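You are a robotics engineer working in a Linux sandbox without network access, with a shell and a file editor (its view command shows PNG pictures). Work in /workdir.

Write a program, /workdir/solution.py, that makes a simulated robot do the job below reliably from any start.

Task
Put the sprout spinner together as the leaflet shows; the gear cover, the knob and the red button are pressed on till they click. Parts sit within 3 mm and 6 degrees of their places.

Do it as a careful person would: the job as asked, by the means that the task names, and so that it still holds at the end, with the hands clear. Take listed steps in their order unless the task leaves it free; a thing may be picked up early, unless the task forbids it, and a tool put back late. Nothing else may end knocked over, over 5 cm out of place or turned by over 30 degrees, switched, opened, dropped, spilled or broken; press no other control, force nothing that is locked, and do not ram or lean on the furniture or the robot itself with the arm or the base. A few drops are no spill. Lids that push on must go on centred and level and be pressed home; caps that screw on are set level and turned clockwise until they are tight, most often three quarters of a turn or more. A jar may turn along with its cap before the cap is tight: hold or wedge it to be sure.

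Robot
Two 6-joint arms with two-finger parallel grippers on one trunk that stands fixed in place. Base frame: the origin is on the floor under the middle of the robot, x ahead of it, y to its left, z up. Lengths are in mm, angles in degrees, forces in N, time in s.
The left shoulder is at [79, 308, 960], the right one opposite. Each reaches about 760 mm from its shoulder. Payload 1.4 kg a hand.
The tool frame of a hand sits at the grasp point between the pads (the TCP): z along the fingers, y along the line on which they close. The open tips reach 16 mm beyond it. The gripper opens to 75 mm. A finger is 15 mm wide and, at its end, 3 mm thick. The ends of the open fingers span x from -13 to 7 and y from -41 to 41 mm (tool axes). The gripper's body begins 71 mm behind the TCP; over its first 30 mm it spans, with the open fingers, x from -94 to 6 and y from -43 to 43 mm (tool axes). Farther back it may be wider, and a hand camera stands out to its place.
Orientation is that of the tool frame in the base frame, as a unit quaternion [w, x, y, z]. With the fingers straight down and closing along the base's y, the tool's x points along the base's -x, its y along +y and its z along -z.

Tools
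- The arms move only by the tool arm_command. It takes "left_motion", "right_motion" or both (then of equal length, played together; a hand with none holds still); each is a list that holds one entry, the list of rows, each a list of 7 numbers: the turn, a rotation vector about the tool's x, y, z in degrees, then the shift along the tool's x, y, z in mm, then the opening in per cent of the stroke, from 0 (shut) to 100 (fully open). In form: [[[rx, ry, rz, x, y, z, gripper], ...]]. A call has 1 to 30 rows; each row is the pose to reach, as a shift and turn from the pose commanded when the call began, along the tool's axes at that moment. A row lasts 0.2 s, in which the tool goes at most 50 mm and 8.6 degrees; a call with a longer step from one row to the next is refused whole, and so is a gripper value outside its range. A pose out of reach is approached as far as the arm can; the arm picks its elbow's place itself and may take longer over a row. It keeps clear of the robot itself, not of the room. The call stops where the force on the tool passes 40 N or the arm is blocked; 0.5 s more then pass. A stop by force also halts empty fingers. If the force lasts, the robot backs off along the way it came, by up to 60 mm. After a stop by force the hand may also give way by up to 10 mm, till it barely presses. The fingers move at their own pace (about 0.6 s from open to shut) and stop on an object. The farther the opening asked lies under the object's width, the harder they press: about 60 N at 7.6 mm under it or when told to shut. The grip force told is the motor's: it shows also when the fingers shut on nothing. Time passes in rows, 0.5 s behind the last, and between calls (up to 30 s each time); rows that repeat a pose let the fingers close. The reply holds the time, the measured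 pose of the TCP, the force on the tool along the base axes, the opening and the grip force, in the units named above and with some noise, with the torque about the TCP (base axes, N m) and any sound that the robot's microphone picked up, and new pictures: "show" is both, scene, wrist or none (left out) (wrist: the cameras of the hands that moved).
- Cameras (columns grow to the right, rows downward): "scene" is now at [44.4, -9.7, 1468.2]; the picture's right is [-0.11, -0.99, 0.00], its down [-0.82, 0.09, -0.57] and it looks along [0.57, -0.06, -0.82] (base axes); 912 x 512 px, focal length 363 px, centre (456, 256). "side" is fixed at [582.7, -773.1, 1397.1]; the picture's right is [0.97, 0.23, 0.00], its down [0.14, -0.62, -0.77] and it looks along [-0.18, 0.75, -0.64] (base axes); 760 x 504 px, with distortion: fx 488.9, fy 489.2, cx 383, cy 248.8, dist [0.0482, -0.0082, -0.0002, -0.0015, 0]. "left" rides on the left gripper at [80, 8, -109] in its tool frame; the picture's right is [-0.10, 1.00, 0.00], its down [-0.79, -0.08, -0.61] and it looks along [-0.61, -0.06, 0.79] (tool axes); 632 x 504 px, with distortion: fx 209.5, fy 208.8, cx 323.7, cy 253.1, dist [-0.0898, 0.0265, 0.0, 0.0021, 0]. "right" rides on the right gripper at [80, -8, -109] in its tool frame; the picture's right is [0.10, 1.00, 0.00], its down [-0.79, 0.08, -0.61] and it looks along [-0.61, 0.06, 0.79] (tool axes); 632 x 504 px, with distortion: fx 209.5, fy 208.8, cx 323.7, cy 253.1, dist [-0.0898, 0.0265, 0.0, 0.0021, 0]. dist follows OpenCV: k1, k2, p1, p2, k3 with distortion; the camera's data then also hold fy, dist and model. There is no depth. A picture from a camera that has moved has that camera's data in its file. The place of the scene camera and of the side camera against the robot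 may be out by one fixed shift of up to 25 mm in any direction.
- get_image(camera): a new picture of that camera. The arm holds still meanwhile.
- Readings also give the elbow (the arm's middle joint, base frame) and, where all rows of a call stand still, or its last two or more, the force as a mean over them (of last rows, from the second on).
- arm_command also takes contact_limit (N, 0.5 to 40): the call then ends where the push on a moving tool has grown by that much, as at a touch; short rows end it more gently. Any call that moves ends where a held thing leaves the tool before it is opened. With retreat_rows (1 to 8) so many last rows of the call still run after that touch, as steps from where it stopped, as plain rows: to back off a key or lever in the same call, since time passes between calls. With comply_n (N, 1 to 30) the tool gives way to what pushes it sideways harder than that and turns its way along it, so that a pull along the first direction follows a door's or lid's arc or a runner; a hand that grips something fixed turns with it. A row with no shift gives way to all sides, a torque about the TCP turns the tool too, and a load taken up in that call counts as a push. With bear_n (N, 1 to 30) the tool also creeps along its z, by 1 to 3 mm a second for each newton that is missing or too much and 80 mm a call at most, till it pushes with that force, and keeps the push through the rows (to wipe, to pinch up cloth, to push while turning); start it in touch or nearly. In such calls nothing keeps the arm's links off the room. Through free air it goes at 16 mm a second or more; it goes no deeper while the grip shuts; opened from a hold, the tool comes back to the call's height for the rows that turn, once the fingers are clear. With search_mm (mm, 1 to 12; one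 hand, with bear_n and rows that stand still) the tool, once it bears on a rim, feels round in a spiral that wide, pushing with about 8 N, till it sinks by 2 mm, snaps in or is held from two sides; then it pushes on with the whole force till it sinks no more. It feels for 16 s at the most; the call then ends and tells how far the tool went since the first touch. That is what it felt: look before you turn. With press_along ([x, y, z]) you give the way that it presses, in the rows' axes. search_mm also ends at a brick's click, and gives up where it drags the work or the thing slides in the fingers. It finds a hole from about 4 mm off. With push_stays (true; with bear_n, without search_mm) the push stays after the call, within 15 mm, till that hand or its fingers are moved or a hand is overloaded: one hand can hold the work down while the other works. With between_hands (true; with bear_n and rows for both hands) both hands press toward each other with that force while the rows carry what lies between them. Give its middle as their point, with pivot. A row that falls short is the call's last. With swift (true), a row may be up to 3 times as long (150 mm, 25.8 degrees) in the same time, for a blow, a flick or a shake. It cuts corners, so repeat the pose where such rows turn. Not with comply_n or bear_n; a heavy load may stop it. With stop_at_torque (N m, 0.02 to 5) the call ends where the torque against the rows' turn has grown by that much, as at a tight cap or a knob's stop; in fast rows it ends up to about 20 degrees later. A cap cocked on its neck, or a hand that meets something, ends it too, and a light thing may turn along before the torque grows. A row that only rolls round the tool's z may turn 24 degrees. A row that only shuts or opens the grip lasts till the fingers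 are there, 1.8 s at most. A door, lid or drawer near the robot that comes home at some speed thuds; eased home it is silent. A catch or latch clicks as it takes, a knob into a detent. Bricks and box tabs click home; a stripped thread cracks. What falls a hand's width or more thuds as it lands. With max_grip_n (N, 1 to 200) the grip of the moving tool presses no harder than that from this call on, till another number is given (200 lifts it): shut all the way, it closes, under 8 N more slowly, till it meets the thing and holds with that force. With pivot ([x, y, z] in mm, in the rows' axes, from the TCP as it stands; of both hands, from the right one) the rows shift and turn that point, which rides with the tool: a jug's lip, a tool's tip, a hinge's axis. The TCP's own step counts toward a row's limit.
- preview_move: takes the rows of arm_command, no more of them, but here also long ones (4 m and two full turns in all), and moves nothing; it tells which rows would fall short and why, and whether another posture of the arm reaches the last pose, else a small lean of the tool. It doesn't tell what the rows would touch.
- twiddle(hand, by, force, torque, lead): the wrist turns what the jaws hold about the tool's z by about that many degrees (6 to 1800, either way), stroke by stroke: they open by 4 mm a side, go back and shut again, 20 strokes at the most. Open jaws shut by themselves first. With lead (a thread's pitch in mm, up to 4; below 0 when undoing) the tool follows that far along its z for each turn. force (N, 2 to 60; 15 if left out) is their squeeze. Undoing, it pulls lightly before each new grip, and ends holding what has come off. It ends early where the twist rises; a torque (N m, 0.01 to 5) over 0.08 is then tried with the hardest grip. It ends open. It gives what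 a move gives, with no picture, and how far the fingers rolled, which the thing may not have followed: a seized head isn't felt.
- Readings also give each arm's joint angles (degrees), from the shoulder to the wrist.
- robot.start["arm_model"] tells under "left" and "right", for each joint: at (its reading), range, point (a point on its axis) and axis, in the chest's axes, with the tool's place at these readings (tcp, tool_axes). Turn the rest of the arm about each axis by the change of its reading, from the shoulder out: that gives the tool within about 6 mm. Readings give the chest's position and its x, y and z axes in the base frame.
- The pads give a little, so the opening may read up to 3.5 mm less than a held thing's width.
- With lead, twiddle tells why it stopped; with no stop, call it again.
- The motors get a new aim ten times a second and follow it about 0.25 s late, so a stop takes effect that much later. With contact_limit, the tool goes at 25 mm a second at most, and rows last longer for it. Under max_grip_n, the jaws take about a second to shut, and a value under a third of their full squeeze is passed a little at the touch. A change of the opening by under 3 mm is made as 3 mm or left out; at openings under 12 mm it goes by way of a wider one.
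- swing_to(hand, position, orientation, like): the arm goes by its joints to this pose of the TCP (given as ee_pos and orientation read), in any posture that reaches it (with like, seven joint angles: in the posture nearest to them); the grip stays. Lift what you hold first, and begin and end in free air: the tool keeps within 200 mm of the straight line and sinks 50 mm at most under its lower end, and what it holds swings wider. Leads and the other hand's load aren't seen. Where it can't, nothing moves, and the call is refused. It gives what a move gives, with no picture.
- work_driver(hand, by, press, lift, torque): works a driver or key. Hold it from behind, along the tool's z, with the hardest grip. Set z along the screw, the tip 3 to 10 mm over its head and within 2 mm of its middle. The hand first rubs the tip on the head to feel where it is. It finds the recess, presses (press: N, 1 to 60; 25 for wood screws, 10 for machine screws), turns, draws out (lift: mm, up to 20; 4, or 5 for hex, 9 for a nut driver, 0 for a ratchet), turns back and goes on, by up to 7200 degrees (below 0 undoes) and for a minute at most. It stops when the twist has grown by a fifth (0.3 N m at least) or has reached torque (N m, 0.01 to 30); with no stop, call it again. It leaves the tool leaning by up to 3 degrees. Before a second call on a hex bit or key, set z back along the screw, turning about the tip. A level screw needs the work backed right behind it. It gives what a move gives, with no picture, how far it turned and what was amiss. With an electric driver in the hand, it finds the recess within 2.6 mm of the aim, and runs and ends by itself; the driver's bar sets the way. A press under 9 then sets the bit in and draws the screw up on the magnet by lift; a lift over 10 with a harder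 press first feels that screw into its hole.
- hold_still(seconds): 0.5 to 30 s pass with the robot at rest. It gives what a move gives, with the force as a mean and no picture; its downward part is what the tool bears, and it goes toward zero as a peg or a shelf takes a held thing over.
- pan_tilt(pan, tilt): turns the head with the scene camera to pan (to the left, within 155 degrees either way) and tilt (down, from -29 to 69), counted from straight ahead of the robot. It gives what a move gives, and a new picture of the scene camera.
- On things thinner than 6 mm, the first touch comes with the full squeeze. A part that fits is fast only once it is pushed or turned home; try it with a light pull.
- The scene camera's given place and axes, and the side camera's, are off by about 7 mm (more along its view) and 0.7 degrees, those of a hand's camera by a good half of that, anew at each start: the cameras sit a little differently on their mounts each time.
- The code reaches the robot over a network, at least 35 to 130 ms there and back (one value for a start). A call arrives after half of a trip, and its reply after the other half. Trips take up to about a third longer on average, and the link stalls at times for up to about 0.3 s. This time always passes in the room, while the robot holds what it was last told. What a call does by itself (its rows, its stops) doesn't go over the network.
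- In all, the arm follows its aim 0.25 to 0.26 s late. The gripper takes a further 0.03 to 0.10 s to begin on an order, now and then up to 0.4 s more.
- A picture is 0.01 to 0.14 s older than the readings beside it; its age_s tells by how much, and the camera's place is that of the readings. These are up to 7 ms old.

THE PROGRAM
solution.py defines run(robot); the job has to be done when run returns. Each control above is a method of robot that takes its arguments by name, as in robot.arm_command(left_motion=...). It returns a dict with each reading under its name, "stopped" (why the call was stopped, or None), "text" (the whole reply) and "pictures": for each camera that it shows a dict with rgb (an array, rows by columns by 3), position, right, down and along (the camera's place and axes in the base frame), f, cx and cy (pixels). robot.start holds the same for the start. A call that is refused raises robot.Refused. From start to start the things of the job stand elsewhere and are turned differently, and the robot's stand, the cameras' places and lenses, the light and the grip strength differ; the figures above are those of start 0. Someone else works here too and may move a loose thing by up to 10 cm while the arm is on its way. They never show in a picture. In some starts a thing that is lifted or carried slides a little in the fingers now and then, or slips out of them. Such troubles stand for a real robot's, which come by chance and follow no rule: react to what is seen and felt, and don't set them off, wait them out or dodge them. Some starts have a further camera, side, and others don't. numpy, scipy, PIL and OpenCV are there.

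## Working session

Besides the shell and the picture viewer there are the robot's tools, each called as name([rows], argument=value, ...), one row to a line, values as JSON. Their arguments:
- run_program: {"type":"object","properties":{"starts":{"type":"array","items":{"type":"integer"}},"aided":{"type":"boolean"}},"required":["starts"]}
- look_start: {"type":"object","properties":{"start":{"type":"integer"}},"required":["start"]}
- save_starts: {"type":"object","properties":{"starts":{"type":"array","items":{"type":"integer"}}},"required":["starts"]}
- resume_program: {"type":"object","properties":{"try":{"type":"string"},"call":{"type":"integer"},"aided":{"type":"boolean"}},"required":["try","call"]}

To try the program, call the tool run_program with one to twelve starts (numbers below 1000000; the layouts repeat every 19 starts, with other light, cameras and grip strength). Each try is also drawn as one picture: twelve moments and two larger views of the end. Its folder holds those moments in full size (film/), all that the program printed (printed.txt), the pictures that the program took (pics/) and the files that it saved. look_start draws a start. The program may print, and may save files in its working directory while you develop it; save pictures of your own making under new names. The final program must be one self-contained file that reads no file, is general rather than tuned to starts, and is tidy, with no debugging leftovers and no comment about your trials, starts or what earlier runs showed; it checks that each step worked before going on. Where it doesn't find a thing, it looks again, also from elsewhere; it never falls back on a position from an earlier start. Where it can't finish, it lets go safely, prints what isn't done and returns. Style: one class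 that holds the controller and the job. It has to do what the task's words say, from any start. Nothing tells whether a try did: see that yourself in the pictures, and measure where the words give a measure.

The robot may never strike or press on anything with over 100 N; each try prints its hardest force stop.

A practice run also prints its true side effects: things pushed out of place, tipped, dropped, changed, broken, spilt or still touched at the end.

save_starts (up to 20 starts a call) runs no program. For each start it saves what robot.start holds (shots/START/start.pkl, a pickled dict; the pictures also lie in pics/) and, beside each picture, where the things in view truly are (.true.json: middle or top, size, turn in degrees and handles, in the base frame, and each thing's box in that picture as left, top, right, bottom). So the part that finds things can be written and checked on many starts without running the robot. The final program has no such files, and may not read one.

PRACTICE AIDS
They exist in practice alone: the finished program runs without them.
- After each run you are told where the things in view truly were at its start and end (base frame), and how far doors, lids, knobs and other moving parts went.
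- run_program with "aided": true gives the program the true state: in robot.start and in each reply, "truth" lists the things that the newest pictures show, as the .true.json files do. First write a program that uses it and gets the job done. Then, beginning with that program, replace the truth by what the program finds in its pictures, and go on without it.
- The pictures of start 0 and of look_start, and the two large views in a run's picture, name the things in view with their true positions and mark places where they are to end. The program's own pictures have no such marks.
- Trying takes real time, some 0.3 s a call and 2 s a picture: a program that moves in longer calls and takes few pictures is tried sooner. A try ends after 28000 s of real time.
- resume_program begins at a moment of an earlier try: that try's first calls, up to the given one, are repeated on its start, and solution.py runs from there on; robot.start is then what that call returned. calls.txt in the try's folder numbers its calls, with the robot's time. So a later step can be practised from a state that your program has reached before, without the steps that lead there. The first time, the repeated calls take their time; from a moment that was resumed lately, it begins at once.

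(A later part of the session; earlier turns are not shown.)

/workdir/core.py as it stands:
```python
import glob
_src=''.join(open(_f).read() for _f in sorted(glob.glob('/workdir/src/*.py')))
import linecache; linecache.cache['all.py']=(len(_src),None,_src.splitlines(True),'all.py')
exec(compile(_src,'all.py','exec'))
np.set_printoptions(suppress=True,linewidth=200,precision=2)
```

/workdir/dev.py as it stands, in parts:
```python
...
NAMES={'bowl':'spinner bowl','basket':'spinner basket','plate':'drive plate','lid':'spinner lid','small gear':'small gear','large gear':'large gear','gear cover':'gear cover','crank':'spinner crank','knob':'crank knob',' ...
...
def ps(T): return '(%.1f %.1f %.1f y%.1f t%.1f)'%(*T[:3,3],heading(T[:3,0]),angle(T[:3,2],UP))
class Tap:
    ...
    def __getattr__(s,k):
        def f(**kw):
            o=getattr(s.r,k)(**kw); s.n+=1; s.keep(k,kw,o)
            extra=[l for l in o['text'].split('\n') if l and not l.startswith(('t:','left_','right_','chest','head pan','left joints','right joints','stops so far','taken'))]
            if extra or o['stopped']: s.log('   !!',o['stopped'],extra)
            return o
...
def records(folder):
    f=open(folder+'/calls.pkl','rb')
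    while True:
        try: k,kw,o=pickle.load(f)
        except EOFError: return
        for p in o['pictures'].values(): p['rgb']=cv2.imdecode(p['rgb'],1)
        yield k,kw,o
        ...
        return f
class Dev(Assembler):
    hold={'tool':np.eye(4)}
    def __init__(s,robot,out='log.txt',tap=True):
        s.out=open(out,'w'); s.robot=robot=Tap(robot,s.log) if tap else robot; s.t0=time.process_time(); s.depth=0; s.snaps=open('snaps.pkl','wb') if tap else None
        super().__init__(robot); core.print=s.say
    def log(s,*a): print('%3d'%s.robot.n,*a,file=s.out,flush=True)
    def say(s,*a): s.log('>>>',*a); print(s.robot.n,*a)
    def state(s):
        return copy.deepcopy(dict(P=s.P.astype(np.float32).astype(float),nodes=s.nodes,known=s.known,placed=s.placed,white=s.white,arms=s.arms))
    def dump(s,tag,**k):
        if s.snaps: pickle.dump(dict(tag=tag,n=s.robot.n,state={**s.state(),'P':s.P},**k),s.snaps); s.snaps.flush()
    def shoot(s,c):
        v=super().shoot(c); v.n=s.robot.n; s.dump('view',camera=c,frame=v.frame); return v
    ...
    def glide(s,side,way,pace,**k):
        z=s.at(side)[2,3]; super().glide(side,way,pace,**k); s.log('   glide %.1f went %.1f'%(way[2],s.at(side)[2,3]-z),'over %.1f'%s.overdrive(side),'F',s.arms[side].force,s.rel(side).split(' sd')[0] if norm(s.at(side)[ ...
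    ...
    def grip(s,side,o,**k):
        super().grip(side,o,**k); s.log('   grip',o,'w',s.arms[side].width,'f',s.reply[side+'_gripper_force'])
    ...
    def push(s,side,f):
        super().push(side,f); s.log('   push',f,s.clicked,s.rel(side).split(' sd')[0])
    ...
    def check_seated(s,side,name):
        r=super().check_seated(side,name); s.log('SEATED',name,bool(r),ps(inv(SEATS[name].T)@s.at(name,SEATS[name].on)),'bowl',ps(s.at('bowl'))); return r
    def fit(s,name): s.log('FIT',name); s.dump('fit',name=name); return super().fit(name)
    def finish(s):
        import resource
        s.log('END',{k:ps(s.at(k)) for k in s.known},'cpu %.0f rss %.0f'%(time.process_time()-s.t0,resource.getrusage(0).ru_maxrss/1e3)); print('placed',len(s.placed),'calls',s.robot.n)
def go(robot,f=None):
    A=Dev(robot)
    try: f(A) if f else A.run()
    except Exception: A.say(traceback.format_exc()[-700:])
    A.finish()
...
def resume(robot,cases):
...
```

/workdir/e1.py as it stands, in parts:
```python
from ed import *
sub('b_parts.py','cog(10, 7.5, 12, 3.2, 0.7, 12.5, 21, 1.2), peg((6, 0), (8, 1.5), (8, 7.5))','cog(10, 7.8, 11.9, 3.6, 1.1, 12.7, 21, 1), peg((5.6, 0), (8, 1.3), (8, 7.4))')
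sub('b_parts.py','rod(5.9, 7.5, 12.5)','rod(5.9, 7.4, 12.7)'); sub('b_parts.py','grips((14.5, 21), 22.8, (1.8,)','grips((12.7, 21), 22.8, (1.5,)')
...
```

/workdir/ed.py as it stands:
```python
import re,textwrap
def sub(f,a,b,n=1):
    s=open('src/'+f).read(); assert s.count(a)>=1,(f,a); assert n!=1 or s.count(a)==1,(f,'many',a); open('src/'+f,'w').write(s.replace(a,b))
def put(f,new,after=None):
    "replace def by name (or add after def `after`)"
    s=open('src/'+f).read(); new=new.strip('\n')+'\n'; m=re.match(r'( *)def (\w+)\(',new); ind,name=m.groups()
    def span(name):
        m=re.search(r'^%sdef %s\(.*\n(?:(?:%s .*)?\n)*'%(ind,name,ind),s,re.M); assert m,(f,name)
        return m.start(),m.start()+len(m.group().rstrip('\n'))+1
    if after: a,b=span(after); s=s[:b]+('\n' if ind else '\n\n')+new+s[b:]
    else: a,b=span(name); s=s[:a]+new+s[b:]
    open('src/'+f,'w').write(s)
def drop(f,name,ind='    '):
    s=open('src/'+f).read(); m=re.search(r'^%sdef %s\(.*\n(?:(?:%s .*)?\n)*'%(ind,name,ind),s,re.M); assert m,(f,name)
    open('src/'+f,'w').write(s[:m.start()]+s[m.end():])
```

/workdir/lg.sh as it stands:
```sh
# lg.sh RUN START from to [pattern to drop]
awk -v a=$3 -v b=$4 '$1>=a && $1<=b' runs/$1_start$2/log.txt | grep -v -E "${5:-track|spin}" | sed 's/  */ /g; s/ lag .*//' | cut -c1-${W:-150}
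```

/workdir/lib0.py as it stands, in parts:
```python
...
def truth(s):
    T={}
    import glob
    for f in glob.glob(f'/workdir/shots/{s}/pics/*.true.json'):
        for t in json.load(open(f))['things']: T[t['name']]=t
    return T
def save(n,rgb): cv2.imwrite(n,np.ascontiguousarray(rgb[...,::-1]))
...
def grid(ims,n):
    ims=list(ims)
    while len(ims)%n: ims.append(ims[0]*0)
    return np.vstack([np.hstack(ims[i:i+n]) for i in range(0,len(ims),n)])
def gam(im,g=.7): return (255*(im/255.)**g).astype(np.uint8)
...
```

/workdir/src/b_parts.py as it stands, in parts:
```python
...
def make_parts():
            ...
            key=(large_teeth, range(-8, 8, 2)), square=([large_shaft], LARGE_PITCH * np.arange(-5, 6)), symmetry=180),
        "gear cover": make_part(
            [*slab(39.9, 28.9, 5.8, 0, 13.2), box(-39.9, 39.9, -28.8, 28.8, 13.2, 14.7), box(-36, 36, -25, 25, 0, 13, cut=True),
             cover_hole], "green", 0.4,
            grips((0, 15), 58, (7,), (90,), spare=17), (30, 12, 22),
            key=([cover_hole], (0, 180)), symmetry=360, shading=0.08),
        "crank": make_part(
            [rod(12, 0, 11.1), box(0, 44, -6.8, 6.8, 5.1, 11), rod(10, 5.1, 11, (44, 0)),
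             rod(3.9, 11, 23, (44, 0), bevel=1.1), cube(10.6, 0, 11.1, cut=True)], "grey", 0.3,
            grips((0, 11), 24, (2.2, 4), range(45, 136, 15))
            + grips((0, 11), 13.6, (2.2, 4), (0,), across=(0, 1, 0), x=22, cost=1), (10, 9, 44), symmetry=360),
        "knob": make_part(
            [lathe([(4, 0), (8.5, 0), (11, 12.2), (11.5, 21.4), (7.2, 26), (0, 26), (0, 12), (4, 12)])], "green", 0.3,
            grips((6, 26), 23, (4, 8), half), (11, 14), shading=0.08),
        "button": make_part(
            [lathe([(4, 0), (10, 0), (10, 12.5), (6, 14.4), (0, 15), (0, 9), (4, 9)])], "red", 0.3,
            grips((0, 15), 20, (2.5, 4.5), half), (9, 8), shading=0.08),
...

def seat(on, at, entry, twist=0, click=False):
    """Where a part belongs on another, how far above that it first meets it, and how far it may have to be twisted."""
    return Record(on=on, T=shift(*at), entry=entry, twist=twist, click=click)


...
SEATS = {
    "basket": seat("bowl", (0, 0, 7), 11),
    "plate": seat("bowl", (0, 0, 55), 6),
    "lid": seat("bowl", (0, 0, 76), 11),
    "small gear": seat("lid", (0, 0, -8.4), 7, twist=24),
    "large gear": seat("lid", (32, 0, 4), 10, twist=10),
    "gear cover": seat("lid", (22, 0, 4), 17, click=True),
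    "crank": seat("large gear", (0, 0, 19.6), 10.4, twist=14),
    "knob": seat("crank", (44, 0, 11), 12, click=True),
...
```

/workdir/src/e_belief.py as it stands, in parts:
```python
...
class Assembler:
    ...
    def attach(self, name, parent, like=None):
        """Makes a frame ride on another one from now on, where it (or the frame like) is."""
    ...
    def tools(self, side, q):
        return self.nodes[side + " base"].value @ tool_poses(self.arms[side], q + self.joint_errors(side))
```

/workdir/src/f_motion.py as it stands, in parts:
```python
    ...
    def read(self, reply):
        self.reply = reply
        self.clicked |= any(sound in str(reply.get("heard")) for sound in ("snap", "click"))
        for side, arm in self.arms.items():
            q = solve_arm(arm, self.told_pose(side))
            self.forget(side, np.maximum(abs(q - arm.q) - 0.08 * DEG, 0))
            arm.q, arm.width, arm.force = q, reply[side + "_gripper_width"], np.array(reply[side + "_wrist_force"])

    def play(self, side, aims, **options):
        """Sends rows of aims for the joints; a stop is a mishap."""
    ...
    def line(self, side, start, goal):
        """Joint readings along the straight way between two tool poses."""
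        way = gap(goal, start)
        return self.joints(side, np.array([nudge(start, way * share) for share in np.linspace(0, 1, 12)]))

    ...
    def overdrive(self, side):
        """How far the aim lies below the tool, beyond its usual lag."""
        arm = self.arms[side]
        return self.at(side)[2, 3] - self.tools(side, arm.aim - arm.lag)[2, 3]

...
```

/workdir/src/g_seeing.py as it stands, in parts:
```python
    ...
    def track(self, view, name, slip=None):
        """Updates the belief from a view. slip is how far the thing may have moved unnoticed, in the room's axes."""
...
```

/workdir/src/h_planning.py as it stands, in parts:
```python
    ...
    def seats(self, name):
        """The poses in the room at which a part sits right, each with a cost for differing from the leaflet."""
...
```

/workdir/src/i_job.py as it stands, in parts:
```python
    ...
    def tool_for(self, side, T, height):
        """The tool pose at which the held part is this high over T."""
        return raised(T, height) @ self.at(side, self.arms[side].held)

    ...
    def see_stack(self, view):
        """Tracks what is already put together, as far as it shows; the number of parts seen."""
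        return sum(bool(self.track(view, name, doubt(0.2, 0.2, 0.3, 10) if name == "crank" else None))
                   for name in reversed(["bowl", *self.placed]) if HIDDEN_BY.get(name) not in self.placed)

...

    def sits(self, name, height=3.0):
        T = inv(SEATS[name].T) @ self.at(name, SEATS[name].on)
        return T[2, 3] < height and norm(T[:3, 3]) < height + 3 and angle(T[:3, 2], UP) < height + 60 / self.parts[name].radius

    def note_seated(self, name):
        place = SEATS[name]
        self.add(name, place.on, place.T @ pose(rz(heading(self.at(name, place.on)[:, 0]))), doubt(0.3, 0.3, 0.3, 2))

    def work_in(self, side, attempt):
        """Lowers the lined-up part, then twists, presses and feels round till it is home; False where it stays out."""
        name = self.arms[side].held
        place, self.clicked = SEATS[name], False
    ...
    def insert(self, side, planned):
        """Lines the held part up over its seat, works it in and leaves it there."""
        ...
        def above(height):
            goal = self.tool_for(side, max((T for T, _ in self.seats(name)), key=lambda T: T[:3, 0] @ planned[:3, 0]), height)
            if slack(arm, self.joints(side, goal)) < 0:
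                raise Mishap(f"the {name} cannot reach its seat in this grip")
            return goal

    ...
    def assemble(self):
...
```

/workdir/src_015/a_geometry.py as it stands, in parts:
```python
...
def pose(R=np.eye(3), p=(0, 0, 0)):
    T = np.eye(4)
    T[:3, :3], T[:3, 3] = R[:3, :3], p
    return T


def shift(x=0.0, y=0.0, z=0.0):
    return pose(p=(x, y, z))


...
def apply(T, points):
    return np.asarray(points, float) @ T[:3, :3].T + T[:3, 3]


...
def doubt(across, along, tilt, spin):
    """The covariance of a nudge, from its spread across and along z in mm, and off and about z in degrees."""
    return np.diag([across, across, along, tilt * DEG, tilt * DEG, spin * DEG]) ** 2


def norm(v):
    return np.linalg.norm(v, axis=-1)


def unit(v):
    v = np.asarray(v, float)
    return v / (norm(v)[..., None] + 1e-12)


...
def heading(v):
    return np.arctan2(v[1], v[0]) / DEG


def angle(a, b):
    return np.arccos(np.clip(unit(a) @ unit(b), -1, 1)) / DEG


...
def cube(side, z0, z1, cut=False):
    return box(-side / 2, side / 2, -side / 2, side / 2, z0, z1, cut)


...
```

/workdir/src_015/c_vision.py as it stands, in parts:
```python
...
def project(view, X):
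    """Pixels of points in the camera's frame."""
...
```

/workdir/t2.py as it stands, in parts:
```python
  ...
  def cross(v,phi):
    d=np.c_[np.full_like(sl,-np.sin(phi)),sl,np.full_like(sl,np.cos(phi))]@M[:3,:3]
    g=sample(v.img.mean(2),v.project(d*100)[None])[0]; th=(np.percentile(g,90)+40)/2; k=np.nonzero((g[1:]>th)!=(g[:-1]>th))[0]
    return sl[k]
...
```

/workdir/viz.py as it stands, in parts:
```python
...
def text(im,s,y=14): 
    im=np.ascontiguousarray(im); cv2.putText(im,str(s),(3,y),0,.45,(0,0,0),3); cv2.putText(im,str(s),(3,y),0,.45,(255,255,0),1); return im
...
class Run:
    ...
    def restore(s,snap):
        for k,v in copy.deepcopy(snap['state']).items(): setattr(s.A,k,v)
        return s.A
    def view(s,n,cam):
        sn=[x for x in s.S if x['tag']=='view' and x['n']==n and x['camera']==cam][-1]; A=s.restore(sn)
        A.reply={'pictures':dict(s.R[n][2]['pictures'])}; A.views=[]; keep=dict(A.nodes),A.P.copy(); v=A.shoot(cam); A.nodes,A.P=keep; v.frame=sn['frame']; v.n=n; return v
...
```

View /workdir/v/a.png

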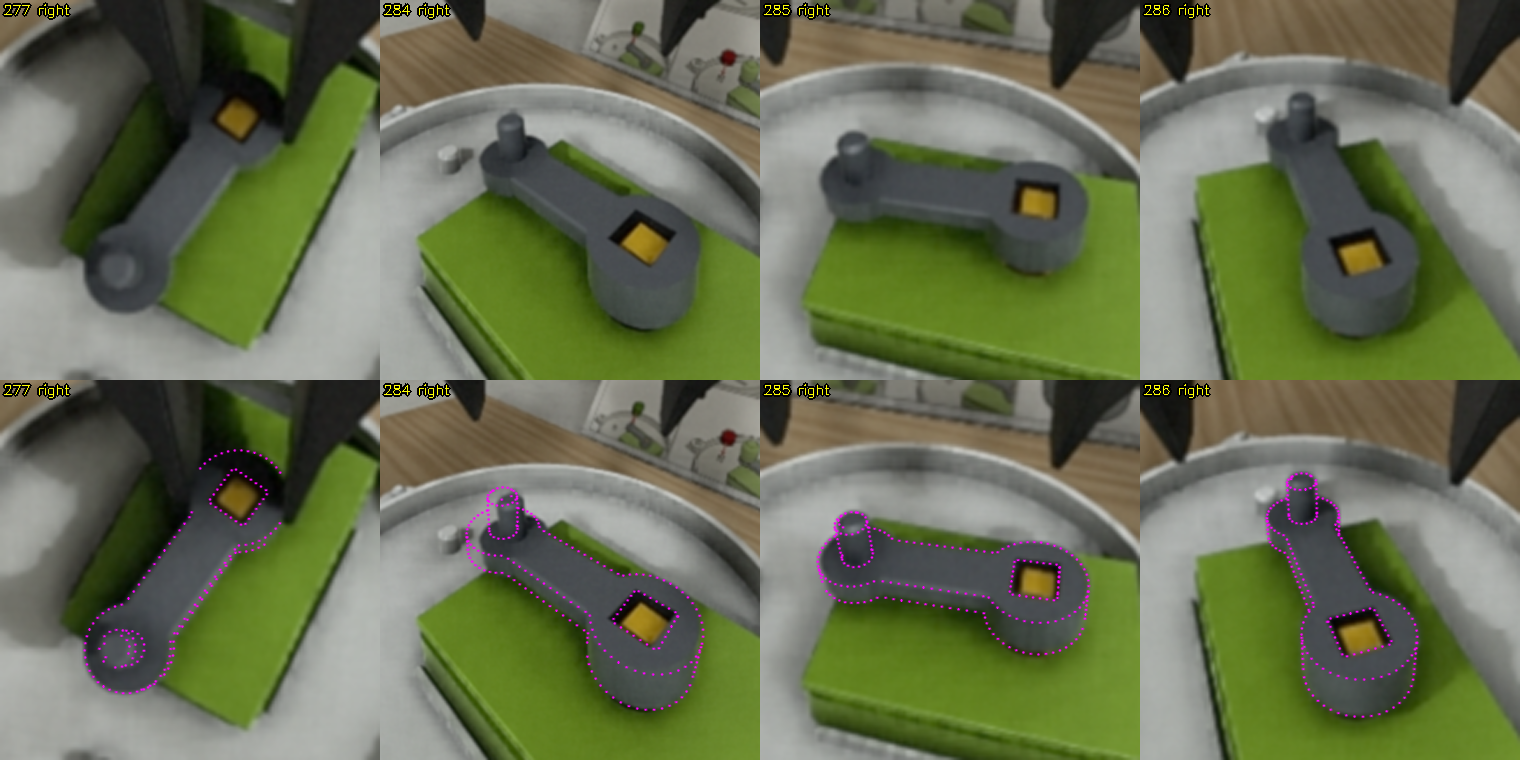

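```bash
cd /workdir && grep -E "SEATED|IDENT|WORK|glide [2-9]\.[0-9] |swivel|feel|push" runs/016_start5/log.txt | sed 's/  */ /g; s/ bowl.*//' | cut -c1-110 | head -70; ls runs/016_start5/film | head -30
```

```text
254 IDENT crank 0.94 (404.9 -347.2 758.2 y-152.6 t0.0) 0.4s
275 swivel 14 -0 over 2.5 (0.4 -0.1 -0.7 y-90.1 t0.9)
277 WORK crank 0 True 7 h -0.9
278 swivel 7 7 over 7.4 (0.4 -0.7 -0.7 y-83.5 t1.4)
279 glide 4.9 went 1.5 over 4.0 F [-2.2 -1.9 0.4] (0.4 -0.8 0.8 y-83.4 t1.3)
280 glide 3.0 went 1.8 over 2.9 F [-2.2 -0.6 0.2] (0.1 -0.4 2.6 y-83.4 t1.2)
284 SEATED crank False (-0.7 0.7 0.6 y-85.2 t6.7)
286 IDENT crank 0.88 (421.6 -50.1 861.2 y88.4 t7.1) 0.7s
316 WORK crank 0 True 5 h 0.4
317 swivel 7 7 over 8.4 (-1.2 -0.3 0.2 y-83.7 t0.6)
318 glide 5.9 went 0.5 over 3.0 F [-1.7 -0.8 0.3] (-0.8 0.0 0.7 y-83.0 t0.3)
321 glide 5.0 went 6.2 over -6.8 F [ 0. 0.2 -0.7] 
322 SEATED crank False (-0.5 0.2 0.6 y-85.4 t6.6)
324 IDENT crank 0.87 (421.8 -49.4 860.7 y88.2 t7.1) 0.7s
349 WORK crank 0 True 5 h 0.3
350 swivel 7 7 over 8.3 (-0.9 -0.7 0.2 y-83.2 t0.7)
351 glide 5.8 went 0.4 over 2.9 F [-1.1 -0.2 -0.2] (-0.8 -0.4 0.6 y-83.2 t0.7)
354 SEATED crank False (-0.6 0.4 0.9 y-85.9 t6.8)
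356 IDENT crank 0.88 (422.2 -49.3 860.5 y88.0 t7.1) 0.7s
372 WORK crank 0 True 5 h -0.5
373 swivel 7 7 over 7.6 (-1.2 -0.8 -0.4 y-83.2 t0.9)
374 glide 5.1 went 0.4 over 2.9 F [-2.4 -1.4 0.9] (-1.1 -0.6 0.0 y-83.0 t0.8)
377 glide 5.0 went 4.5 over -7.8 F [ 0.4 -0.7 -0.9] 
378 SEATED crank False (-0.7 0.4 0.9 y-86.7 t6.7)
380 IDENT crank 0.87 (421.9 -49.7 860.8 y87.0 t7.1) 0.6s
400 WORK crank 0 True 5 h 0.1
401 swivel 7 7 over 8.1 (-1.2 -0.6 0.0 y-83.0 t0.9)
402 glide 5.6 went 0.4 over 2.9 F [-2.1 -1.9 0.3] (-0.9 -0.7 0.4 y-82.9 t0.7)
405 glide 5.0 went 5.8 over -7.4 F [-1.3 -0.2 -1.2] 
406 SEATED crank False (-0.7 0.2 0.8 y-84.7 t6.7)
408 IDENT crank 0.89 (422.4 -49.3 860.7 y89.2 t7.2) 0.8s
428 WORK crank 0 True 5 h -0.1
429 swivel 7 7 over 8.0 (-1.4 -0.5 -0.2 y-83.4 t0.7)
430 glide 5.5 went 0.2 over 2.7 F [-2.7 -1. 0. ] (-1.6 0.4 0.0 y-83.2 t0.6)
433 SEATED crank False (-0.5 0.3 0.7 y-85.9 t6.7)
435 IDENT crank 0.87 (422.8 -49.3 860.2 y88.1 t7.0) 0.7s
454 WORK crank 0 True 5 h 0.1
455 swivel 7 7 over 8.1 (-1.3 -0.2 -0.1 y-83.4 t0.3)
456 glide 5.6 went 0.4 over 2.9 F [-1.3 -0.4 0.7] (-0.8 -0.4 0.3 y-83.3 t0.2)
459 SEATED crank False (-1.0 0.2 0.6 y-84.5 t6.6)
461 IDENT crank 0.9 (423.0 -49.1 860.5 y89.5 t7.1) 0.7s
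481 WORK crank 0 True 5 h -0.5
482 swivel 7 7 over 7.8 (-1.5 -0.8 -0.7 y-83.4 t0.6)
483 glide 5.3 went 0.4 over 2.9 F [-1.1 -0.8 -0.3] (-1.6 -0.3 -0.3 y-83.0 t0.5)
486 SEATED crank False (-0.4 0.1 0.6 y-86.2 t6.6)
488 IDENT crank 0.89 (422.6 -49.2 860.7 y87.6 t7.1) 0.6s
521 WORK crank 0 True 5 h 0.1
522 swivel 7 7 over 8.1 (-1.2 -0.2 -0.0 y-83.2 t0.9)
523 glide 5.6 went 0.5 over 3.0 F [-3.4 -0.2 0.1] (-1.5 -0.4 0.4 y-83.0 t0.7)
526 SEATED crank False (-0.8 0.2 0.6 y-86.5 t6.7)
00_0s.png
01_50s.png
02_103s.png
03_147s.png
04_210s.png
05_295s.png
06_459s.png
07_636s.png
08_832s.png
09_977s.png
10_1143s.png
11_1306s.png
```

```bash
cd /workdir && python - <<'E'
from ed import *
f='i_job.py'
put(f,'''
    def sits(self, name, height=3.0):
        T = inv(SEATS[name].T) @ self.at(name, SEATS[name].on)
        lean = angle(T[:3, 2], UP) - 60 / self.parts[name].radius - SEATS[name].droop
        return T[2, 3] < height and norm(T[:3, 3]) < height + 3 and lean < height
''')
put(f,'''
    def note_seated(self, name):
        place = SEATS[name]
        sag = shift(7) @ pose(rot([0, place.droop * DEG, 0])) @ shift(-7)
        self.add(name, place.on, place.T @ pose(rz(heading(self.at(name, place.on)[:, 0]))) @ sag,
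                 doubt(0.3, 0.3, 0.3 + place.droop / 4, 2))
''')
sub(f,'''            goal = self.tool_for(side, max((T for T, _ in self.seats(name)), key=lambda T: T[:3, 0] @ planned[:3, 0]), height)
''','''            seat = max((T for T, _ in self.seats(name)), key=lambda T: T[:3, 0] @ planned[:3, 0])
            goal = self.tool_for(side, seat @ shift(z=place.entry), height - place.entry)
''')
sub(f,'doubt(0.2, 0.2, 0.3, 10) if name == "crank"','doubt(0.4, 0.4, 4, 10) if name == "crank"')
f='b_parts.py'
sub(f,'twist=0, click=False):','twist=0, click=False, droop=0):')
sub(f,'twist=twist, click=click)','twist=twist, click=click, droop=droop)')
sub(f,'10.4, twist=14)','10.4, twist=14, droop=7)')
sub(f,'cube(10.6, 0, 11.1, cut=True)','cube(10.9, 0, 11.1, cut=True)')
d=open('dev.py').read()
d=d.replace("            extra=[l for","            s.truth={t['name']:t for t in o['truth']} if o.get('truth') else vars(s).get('truth',{})\n            extra=[l for")
d=d.replace("'stops so far','taken'","'stops so far','taken','truth'")
d=d.replace("'bowl',ps(s.at('bowl'))); return r","'bowl',ps(s.at('bowl')))\n        for k in ('lid','large gear','crank',name):\n            t=vars(s.robot).get('truth',{}).get(NAMES[k]); t and s.log('   TRUE',{a:b for a,b in t.items() if a!='box'})\n        return r")
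d=d.replace("    def say(s,*a): s.log('>>>',*a); print(s.robot.n,*a)","    limit=7\n    def say(s,*a):\n        s.log('>>>',*a); print(s.robot.n,*a); s.limit-=1\n        if s.limit==0: raise Enough()")
d=d.replace("class Dev(","class Enough(BaseException): pass\nclass Dev(")
d=d.replace("    except Exception: A.say(traceback.format_exc()[-700:])","    except Enough: pass\n    except Exception: A.limit=9; A.say(traceback.format_exc()[-700:])")
open('dev.py','w').write(d)
E
cat > solution.py <<'E'
import sys,os; sys.path.insert(0,'/workdir')
import dev
from dev import *
def rest(A,sn): A.limit=2; A.assemble()
def run(robot):
    dev.resume(robot,{('015_start5',249):rest})
E
python -c "import dev"
```

```text
(no output)
```

resume_program(try="015_start5", call=249, aided=true)

```text
start 5: the program ran to its end; ended at 980 s after 117 calls; force stops 0; side effects: none; picture: runs/017_start5/film.png
truly, at the start (base frame, mm): spinner bowl middle [571.0, -46.0, 799.0], turned -90.0 degrees; spinner basket middle [590.0, 144.0, 783.0], turned -90.0 degrees; drive plate middle [524.0, 312.0, 765.0], turned -89.0 degrees; spinner lid middle [594.0, -311.0, 763.0], turned 90.0 degrees; small gear middle [514.0, -176.0, 766.0], turned 34.0 degrees; large gear middle [463.0, -265.0, 771.0], turned 47.0 degrees; spinner crank middle [403.0, -354.0, 767.0], turned -152.0 degrees; gear cover middle [399.0, -9.0, 763.0], turned -30.0 degrees; crank knob middle [470.0, -395.0, 769.0], turned 132.0 degrees; brake button middle [400.0, 262.0, 763.0], turned 45.0 degrees; spinner board middle [521.0, -46.0, 755.0], turned -90.0 degrees; checked napkin middle [570.0, -542.0, 761.0], its own corners [[577.0, -497.0, 741.0], [467.0, -520.0, 742.0], [595.0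, -550.0, 780.0], [659.0, -596.0, 741.0]], 27% lying open
truly, at the end (base frame, mm): spinner bowl middle [437.0, -15.0, 799.0], turned -89.0 degrees; spinner basket middle [437.0, -16.0, 790.0], turned 155.0 degrees; spinner lid middle [438.0, -15.0, 839.0], turned -89.0 degrees; large gear middle [438.0, -47.0, 851.0], turned 89.0 degrees; spinner crank middle [439.0, -25.0, 866.0], turned 89.0 degrees; gear cover middle [438.0, -37.0, 844.0], turned -89.0 degrees; crank knob middle [439.0, -1.0, 876.0], turned -128.0 degrees; brake button middle [437.0, 32.0, 844.0], turned 8.0 degrees; door lever middle [239.0, 622.0, 1021.0], turned to -0.0 degrees (shut 0.0, open 40.0); checked napkin middle [570.0, -542.0, 761.0], its own corners [[577.0, -497.0, 741.0], [467.0, -520.0, 742.0], [595.0, -550.0, 780.0], [659.0, -596.0, 741.0]], 27% lying open
truly, parts that move: door lever turns from 0 (shut) to 40 (open) degrees: -0 at the start, -0 to -0 on the way, -0 at the end
placed 9 calls 366
```

```bash
cd /workdir; W=200 bash lg.sh 017 5 280 400 "spin|track|glide|descend|grip|TRUE .*(lid|large)"
```

```text
280 load crank True [ 1.2 0.1 -1.4 -0.3 0.2 -0.8] w 22.3 (0.2 -0.4 15.7 y-89.6 t0.3)
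284 load crank True [ 1.2 0. -1.5 -0.5 0.5 -1. ] w 22.3 (-0.5 0.2 5.8 y-89.7 t1.5)
285 swivel 14 -0 over 2.5 (0.4 0.0 -0.3 y-89.7 t1.1)
288 load crank True [ 1.3 -0.1 -1.6 -0.6 0.6 -1.1] w 22.3 (-0.3 0.2 -1.3 y-89.9 t1.8)
288 WORK crank 0 True 8 h -1.3
289 swivel 9 -9 over 9.2 (-0.5 -1.3 -1.3 y-98.6 t2.4)
294 SEATED crank True (-0.1 0.3 0.9 y-98.4 t6.9) bowl (421.8 -16.8 759.0 y-89.1 t0.1)
294 FIT knob
296 IDENT knob 1.08 (453.1 -397.7 758.4 y4.0 t0.1) 0.2s
296 PLAN knob right cost 0.1 pitch 20/15 yaw -56/47 w 23.0 to (420.6 -3.3 865.0 y107.1 t6.9) 0.2s
296 TAKE knob
299 settle 2 miss 0.66 dz -0.5
302 load knob True [ 0.2 -0. -0.1 0.1 0. 0.1] w 21.7 
304 load knob True [ 0.3 0. -0.2 0.1 0.1 0.1] w 21.7 
304 INSERT knob
305 load knob True [ 0.4 0. -0.3 0. 0.1 0.2] w 21.7 (-5.7 -1.6 22.1 y14.6 t0.7)
311 settle 6 miss 0.83 dz 0.2
312 load knob True [ 0.4 0. -0.4 -0.1 0.1 0.3] w 21.7 (1.1 0.8 15.8 y15.1 t0.2)
318 settle 6 miss 0.90 dz -2.9
319 load knob True [ 0.4 0. -0.5 -0.1 0.1 0.3] w 21.7 (-0.3 1.0 12.7 y14.9 t0.3)
325 settle 6 miss 1.00 dz 0.2
326 load knob True [ 0.4 0. -0.5 -0.1 0.1 0.4] w 21.7 (-0.5 -0.5 16.2 y15.0 t0.2)
332 load knob True [ 0.4 0. -0.5 -0.2 0.1 0.5] w 21.7 (1.0 -1.4 0.1 y15.3 t0.5)
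333 push 8 False (0.5 -2.3 -0.3 y15.1 t0.7)
334 !! None ['heard: snap']
334 push 15 True (0.1 -2.4 -1.0 y15.2 t0.8)
335 load knob True [ 0.4 0.1 -0.5 -0.4 0.1 0.6] w 21.7 (0.2 -2.0 -0.9 y15.5 t0.7)
335 WORK knob 0 True 9 h -0.9
339 SEATED knob True (-0.3 -0.4 0.1 y15.5 t0.1) bowl (421.1 -16.9 758.9 y-89.6 t0.1)
339 TRUE {'name': 'crank knob', 'centre': [439.0, 0.0, 876.0], 'size': [23.0, 23.0, 26.0], 'yaw': -128.0, 'tilt': 7, 'foot_top_z': [861.0, 890.0]}
339 FIT button
342 IDENT button 1.04 (385.8 260.7 758.4 y-6.9 t0.0) 0.5s
342 PLAN button left cost 0.1 pitch 10/10 yaw -262/61 w 20.0 to (420.5 30.0 839.2 y-44.5 t0.1) 0.4s
342 TAKE button
346 settle 2 miss 0.31 dz 0.1
349 load button True [-0. 0.1 0. -0.1 0.1 0.1] w 18.3 
350 load button True [-0.1 -0.1 -0. 0. 0.1 0. ] w 18.3 
350 INSERT button
352 load button True [-0.1 -0. -0.2 -0.1 0.2 -0. ] w 18.3 (-0.5 -1.0 24.1 y45.4 t0.6)
355 settle 3 miss 0.23 dz -0.2
356 load button True [-0.1 -0. -0.1 -0.1 0.1 -0. ] w 18.3 (-0.2 -0.5 10.5 y45.2 t0.2)
360 load button True [-0.1 -0. -0.1 -0.1 0.1 -0.1] w 18.3 (1.0 1.4 4.5 y45.2 t0.3)
361 !! None ['heard: snap']
361 push 8 True (-0.4 0.5 -2.1 y45.2 t0.4)
362 load button True [-0.1 -0. -0.1 -0.1 0. -0. ] w 18.3 (-0.8 0.2 -2.3 y45.5 t0.5)
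362 WORK button 0 True 6 h -2.3
365 SEATED button True (-0.0 -0.0 -0.1 y45.5 t0.0) bowl (421.7 -17.6 759.1 y-89.8 t0.0)
365 TRUE {'name': 'brake button', 'centre': [437.0, 32.0, 844.0], 'size': [20.0, 20.0, 15.0], 'yaw': 8.0, 'tilt': 0, 'foot_top_z': [836.0, 851.0]}
366 END {'knob': '(422.8 -4.5 865.4 y106.2 t6.7)', 'bowl': '(421.7 -17.6 759.1 y-89.8 t0.0)', 'large gear': '(421.8 -49.1 838.9 y-170.3 t0.2)', 'lid': '(421.5 -17.4 835.4 y-89.7 t0.1)', 'crank': '(422
```

View /workdir/runs/017_start5/film.png

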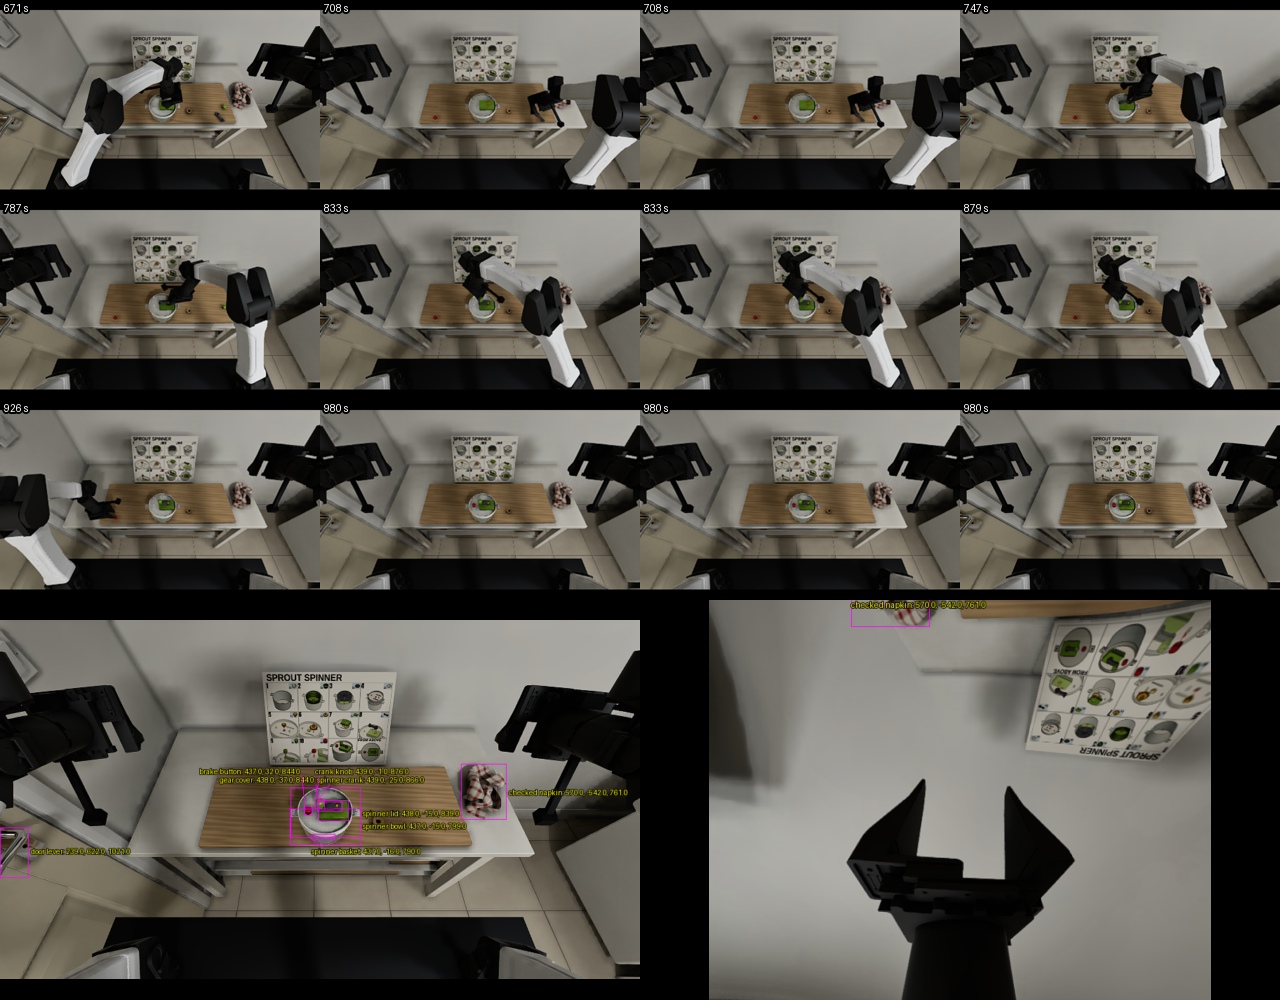

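```bash
cd /workdir && python - <<'E'
from dev import *
last={}
for n,(k,kw,o) in enumerate(records('runs/017_start5'),249):
    for t in o.get('truth') or []:
        if t['name'] in('spinner crank','large gear','gear cover','spinner lid','crank knob') and (n>=280):
            s=(t['centre'],t['yaw'],t['tilt'],t['foot_top_z'])
            if s!=last.get(t['name']) and (t['name']!='crank knob' or n>325): print(n,t['name'],*s)
            last[t['name']]=s
E
python - <<'E'
from lib0 import *
print(sorted({(t.get('tilt'),n) for s in range(19) for n,t in truth(s).items() if t.get('tilt')}))
E
```

```text
280 spinner lid [438.0, -16.0, 839.0] -89.0 0 [832.0, 847.0]
280 large gear [438.0, -48.0, 851.0] 91.0 0 [836.0, 866.0]
280 spinner crank [433.0, -26.0, 884.0] 101.0 0 [872.0, 896.0]
280 gear cover [438.0, -38.0, 844.0] -89.0 0 [836.0, 851.0]
281 spinner crank [435.0, -26.0, 878.0] 101.0 0 [866.0, 890.0]
282 large gear [438.0, -47.0, 851.0] 92.0 0 [836.0, 866.0]
282 spinner crank [434.0, -27.0, 875.0] 101.0 1 [863.0, 887.0]
283 spinner crank [434.0, -27.0, 875.0] 100.0 1 [863.0, 887.0]
285 spinner lid [438.0, -15.0, 839.0] -89.0 0 [832.0, 847.0]
285 large gear [439.0, -48.0, 851.0] 96.0 0 [836.0, 866.0]
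285 spinner crank [435.0, -27.0, 868.0] 100.0 0 [856.0, 879.0]
285 gear cover [438.0, -37.0, 844.0] -89.0 0 [836.0, 851.0]
287 large gear [439.0, -47.0, 851.0] 96.0 0 [836.0, 866.0]
287 spinner crank [435.0, -27.0, 868.0] 100.0 1 [856.0, 880.0]
289 large gear [439.0, -47.0, 851.0] 93.0 0 [836.0, 866.0]
289 spinner crank [438.0, -26.0, 868.0] 92.0 2 [856.0, 881.0]
290 spinner crank [438.0, -26.0, 868.0] 92.0 1 [856.0, 880.0]
291 spinner crank [438.0, -25.0, 866.0] 92.0 7 [850.0, 881.0]
327 crank knob [438.0, 1.0, 885.0] -128.0 7 [871.0, 900.0]
328 large gear [438.0, -46.0, 851.0] 92.0 0 [836.0, 866.0]
328 spinner crank [438.0, -25.0, 866.0] 91.0 7 [850.0, 881.0]
328 crank knob [438.0, 1.0, 883.0] -128.0 7 [868.0, 897.0]
329 spinner crank [438.0, -24.0, 866.0] 91.0 7 [850.0, 881.0]
329 crank knob [438.0, 0.0, 877.0] -128.0 7 [862.0, 891.0]
330 large gear [438.0, -46.0, 851.0] 91.0 0 [836.0, 866.0]
330 crank knob [438.0, 1.0, 876.0] -128.0 7 [862.0, 891.0]
333 spinner crank [439.0, -25.0, 866.0] 90.0 7 [850.0, 881.0]
333 crank knob [439.0, 0.0, 876.0] -128.0 7 [862.0, 891.0]
334 large gear [439.0, -46.0, 851.0] 91.0 0 [836.0, 866.0]
334 crank knob [439.0, 0.0, 876.0] -128.0 7 [861.0, 890.0]
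336 large gear [439.0, -46.0, 851.0] 90.0 0 [836.0, 866.0]
359 large gear [439.0, -46.0, 851.0] 89.0 0 [836.0, 866.0]
361 large gear [438.0, -47.0, 851.0] 89.0 0 [836.0, 866.0]
361 spinner crank [439.0, -25.0, 866.0] 89.0 7 [850.0, 881.0]
361 crank knob [439.0, -1.0, 876.0] -128.0 7 [861.0, 890.0]
[(11, 'drive plate'), (12, 'drive plate'), (13, 'drive plate'), (14, 'drive plate'), (15, 'drive plate'), (39, 'large gear'), (79, 'crank knob'), (119, 'spinner crank')]
```

```bash
cd /workdir && cat crop.py | head -30; python - <<'E'
from viz import *
out=[]
for f,ns in (('runs/017_start5',(294,)),('runs/016_start5',(285,)),('runs/015_start19',None),('runs/015_start21',None),('runs/015_start27',None)):
    r=Run(f); c=[]
    for sn in r.S:
        if sn['tag']!='view' or sn['camera']=='scene' or 'crank' not in sn['state']['known'] or (ns and sn['n'] not in ns): continue
        A=r.restore(sn); e=A.at(sn['frame'],'crank')[:3,3]-(44,0,5); T=A.at('crank',sn['frame'])
        if norm(e)<150 and angle(apply(T,(30,0,5)),UP)<45: c.append((-angle(e,UP),sn['n'],sn['camera']))
    for a,n,cam in sorted(c)[:2]:
        v=r.view(n,cam); A=r.A; A.track(v,'crank',doubt(2,2,4,4)); T=A.at('crank',v.frame); cc=apply(T,(25,0,8)); z=unit(cc); x=unit(np.cross(z,A.at(v.frame)[2,:3])); y=np.cross(z,x)
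        u,w=np.meshgrid(np.linspace(-40,40,400),np.linspace(-25,25,250)); m=project(v,cc+u[...,None]*x+w[...,None]*y).astype(np.float32)
        im=cv2.remap(v.image,m[...,0],m[...,1],cv2.INTER_CUBIC); out.append(text(gam(np.clip(im*1.3,0,255),.6),'%s %d %.0f'%(f[5:],n,-a)))
save('v/a.png',grid(out,3))
E
```

```text
from pv import *
def crop(folder,n,name,P,half,size=300,names=()):
    r=Run(folder); sn=[x for x in r.S if x['tag']=='view' and x['n']>=n][0]; n=sn['n']; v=r.view(n,sn['camera']); A=r.A
    for k in ['board',name]: A.track(v,k)
    T=A.at(name,v.frame); c=apply(T,P); z=unit(c); up=A.at(v.frame)[2,:3]; x=unit(np.cross(z,up)); y=np.cross(z,x)
    u,w=np.meshgrid(*[np.linspace(-half,half,size)]*2); m=project(v,c+u[...,None]*x+w[...,None]*y).astype(np.float32)
    raw=r.R[n][2]['pictures'][sn['camera']]['rgb']; im=cv2.remap(raw,m[...,0],m[...,1],cv2.INTER_CUBIC).astype(float)
    lo,hi=np.percentile(im,[1,99.5]); im=gam(np.clip((im-lo)/(hi-lo)*255,0,255),.8)
    for k in names:
        X=edges_of(A,v,k); X=X*(c@z/(X@z))[:,None]-c
        for a in (np.c_[X@x,X@y]/half+1)/2*(size-1): cv2.circle(im,(int(a[0]*16),int(a[1]*16)),12,(255,0,255),-1,cv2.LINE_AA,4)
    return text(im,'%s %d %.0fmm'%(folder[-2:],n,norm(c)))
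if __name__=='__main__':
    ims=[crop(f'runs/014_start{s}',n,'plate',(0,0,17),16) for s,n in ((7,72),(7,95),(7,96),(5,103))]
    ims+=[crop(f'runs/014_start{s}',n,'lid',(0,0,4),h) for s,n,h in ((7,125,16),(7,158,30),(5,154,30),(5,163,30))]
    save('v/a.png',grid(ims,4))
```

View /workdir/v/a.png

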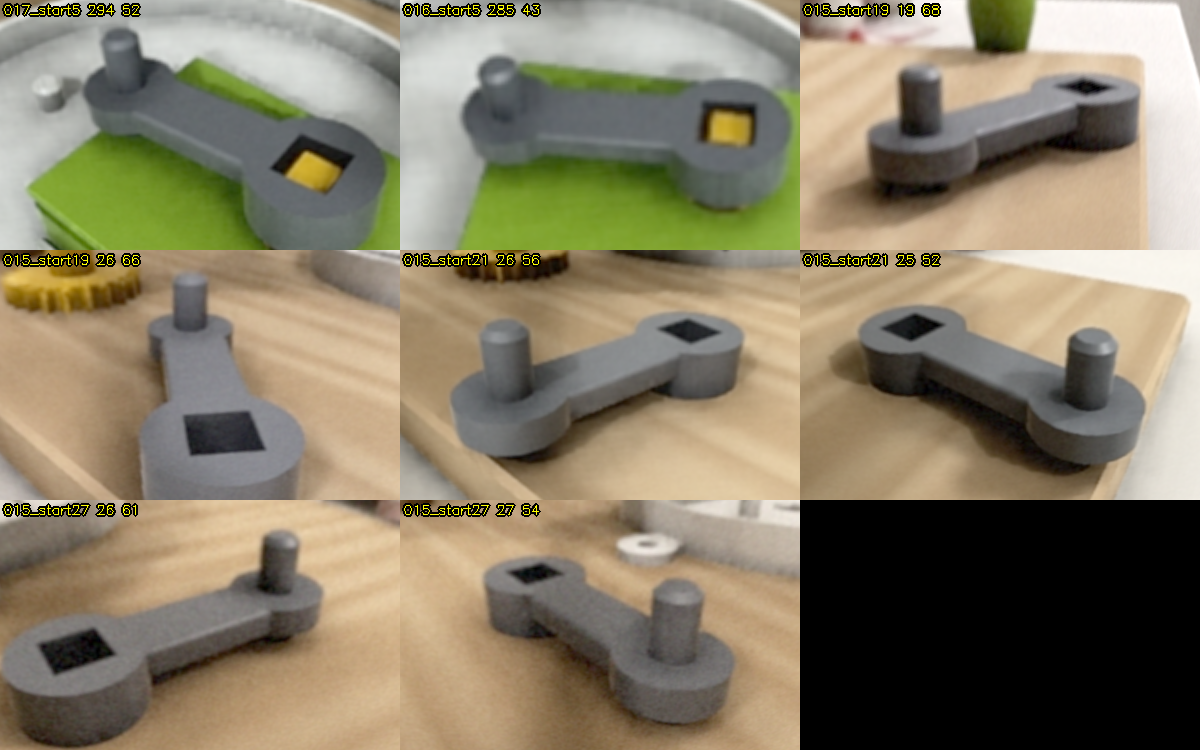

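```bash
cd /workdir
cat > solution.py <<'E'
import sys,os; sys.path.insert(0,'/workdir')
import dev
from dev import *
def exp(A,sn):
    A.limit=2
    def tell(tag,side,wait=0):
        if wait: A.read(A.robot.hold_still(seconds=wait))
        A.reply={**A.reply,'pictures':{}}; v=A.shoot(side); A.see_stack(v)
        if not A.arms[side].held: A.track(v,'crank',doubt(1,1,4,4))
        t=A.robot.truth.get('spinner crank',{}); g=A.robot.truth.get('large gear',{})
        A.log('EXP',tag,ps(inv(SEATS['crank'].T)@A.at('crank','large gear')),[t.get(k) for k in('centre','yaw','tilt','foot_top_z')],g.get('centre'),g.get('yaw'),A.arms[side].force,A.clicked)
    def let_go(side,spare=9):
        arm=A.arms[side]; tell('in',side)
        for f in (15,28): A.push(side,f); tell('push %d'%f,side)
        A.glide(side,max(A.overdrive(side)-4,.5)*UP,2)
        seat=A.at('large gear')@SEATS['crank'].T@pose(rz(heading(A.at('crank','large gear')[:,0])))
        def drop(tag):
            arm.held=None; A.attach('crank','board'); A.grip(side,28); tell(tag+' open',side); tell(tag+' wait',side,3); A.note_seated('crank'); A.track(A.shoot(side),'crank',doubt(1,1,4,4))
        drop('pushed')
        for dx,pitch in ((4,0),(-4,0),(4,-4),(8,-2)):
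            A.attach('crank',side); A.grip(side,0); arm.held='crank'; tell('regrip',side)
            goal=seat@shift(dx,0,-2)@pose(rot([0,pitch*DEG,0]))@A.at(side,'crank')
            q=A.line(side,A.tools(side,arm.aim-arm.lag),goal)+arm.lag; A.play(side,np.vstack([q,q[-1],q[-1]])); tell('level %d %d'%(dx,pitch),side)
            drop('dx %d'%dx)
        raise Enough()
    A.let_go=let_go
    A.assemble()
def run(robot):
    dev.resume(robot,{('015_start5',249):exp})
E
python -c "import solution"
```

```text
(no output)
```

resume_program(try="015_start5", call=249, aided=true)

```text
start 5: the program ran to its end; ended at 842 s after 82 calls; force stops 0; side effects: gear cover is still touched; spinner crank is still touched; picture: runs/018_start5/film.png
truly, at the start (base frame, mm): spinner bowl middle [571.0, -46.0, 799.0], turned -90.0 degrees; spinner basket middle [590.0, 144.0, 783.0], turned -90.0 degrees; drive plate middle [524.0, 312.0, 765.0], turned -89.0 degrees; spinner lid middle [594.0, -311.0, 763.0], turned 90.0 degrees; small gear middle [514.0, -176.0, 766.0], turned 34.0 degrees; large gear middle [463.0, -265.0, 771.0], turned 47.0 degrees; spinner crank middle [403.0, -354.0, 767.0], turned -152.0 degrees; gear cover middle [399.0, -9.0, 763.0], turned -30.0 degrees; crank knob middle [470.0, -395.0, 769.0], turned 132.0 degrees; brake button middle [400.0, 262.0, 763.0], turned 45.0 degrees; spinner board middle [521.0, -46.0, 755.0], turned -90.0 degrees; checked napkin middle [570.0, -542.0, 761.0], its own corners [[577.0, -497.0, 741.0], [467.0, -520.0, 742.0], [595.0, -550.0, 780.0], [659.0, -596.0, 741.0]], 27% lying open
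truly, at the end (base frame, mm): spinner bowl middle [438.0, -14.0, 799.0], turned -88.0 degrees; spinner basket middle [437.0, -15.0, 790.0], turned 168.0 degrees; spinner lid middle [438.0, -13.0, 839.0], turned -88.0 degrees; large gear middle [440.0, -45.0, 853.0], turned 90.0 degrees; spinner crank middle [439.0, -22.0, 870.0], turned 90.0 degrees; gear cover middle [439.0, -35.0, 844.0], turned -88.0 degrees; crank knob middle [470.0, -395.0, 769.0], turned 132.0 degrees; brake button middle [400.0, 262.0, 763.0], turned 45.0 degrees; spinner board middle [521.0, -46.0, 755.0], turned -90.0 degrees; door lever middle [239.0, 622.0, 1021.0], turned to -0.0 degrees (shut 0.0, open 40.0); spinner leaflet middle [789.0, -30.0, 873.0], turned -90.0 degrees
truly, parts that move: door lever turns from 0 (shut) to 40 (open) degrees: -0 at the start, -0 to -0 on the way, -0 at the end
placed 6 calls 331
```

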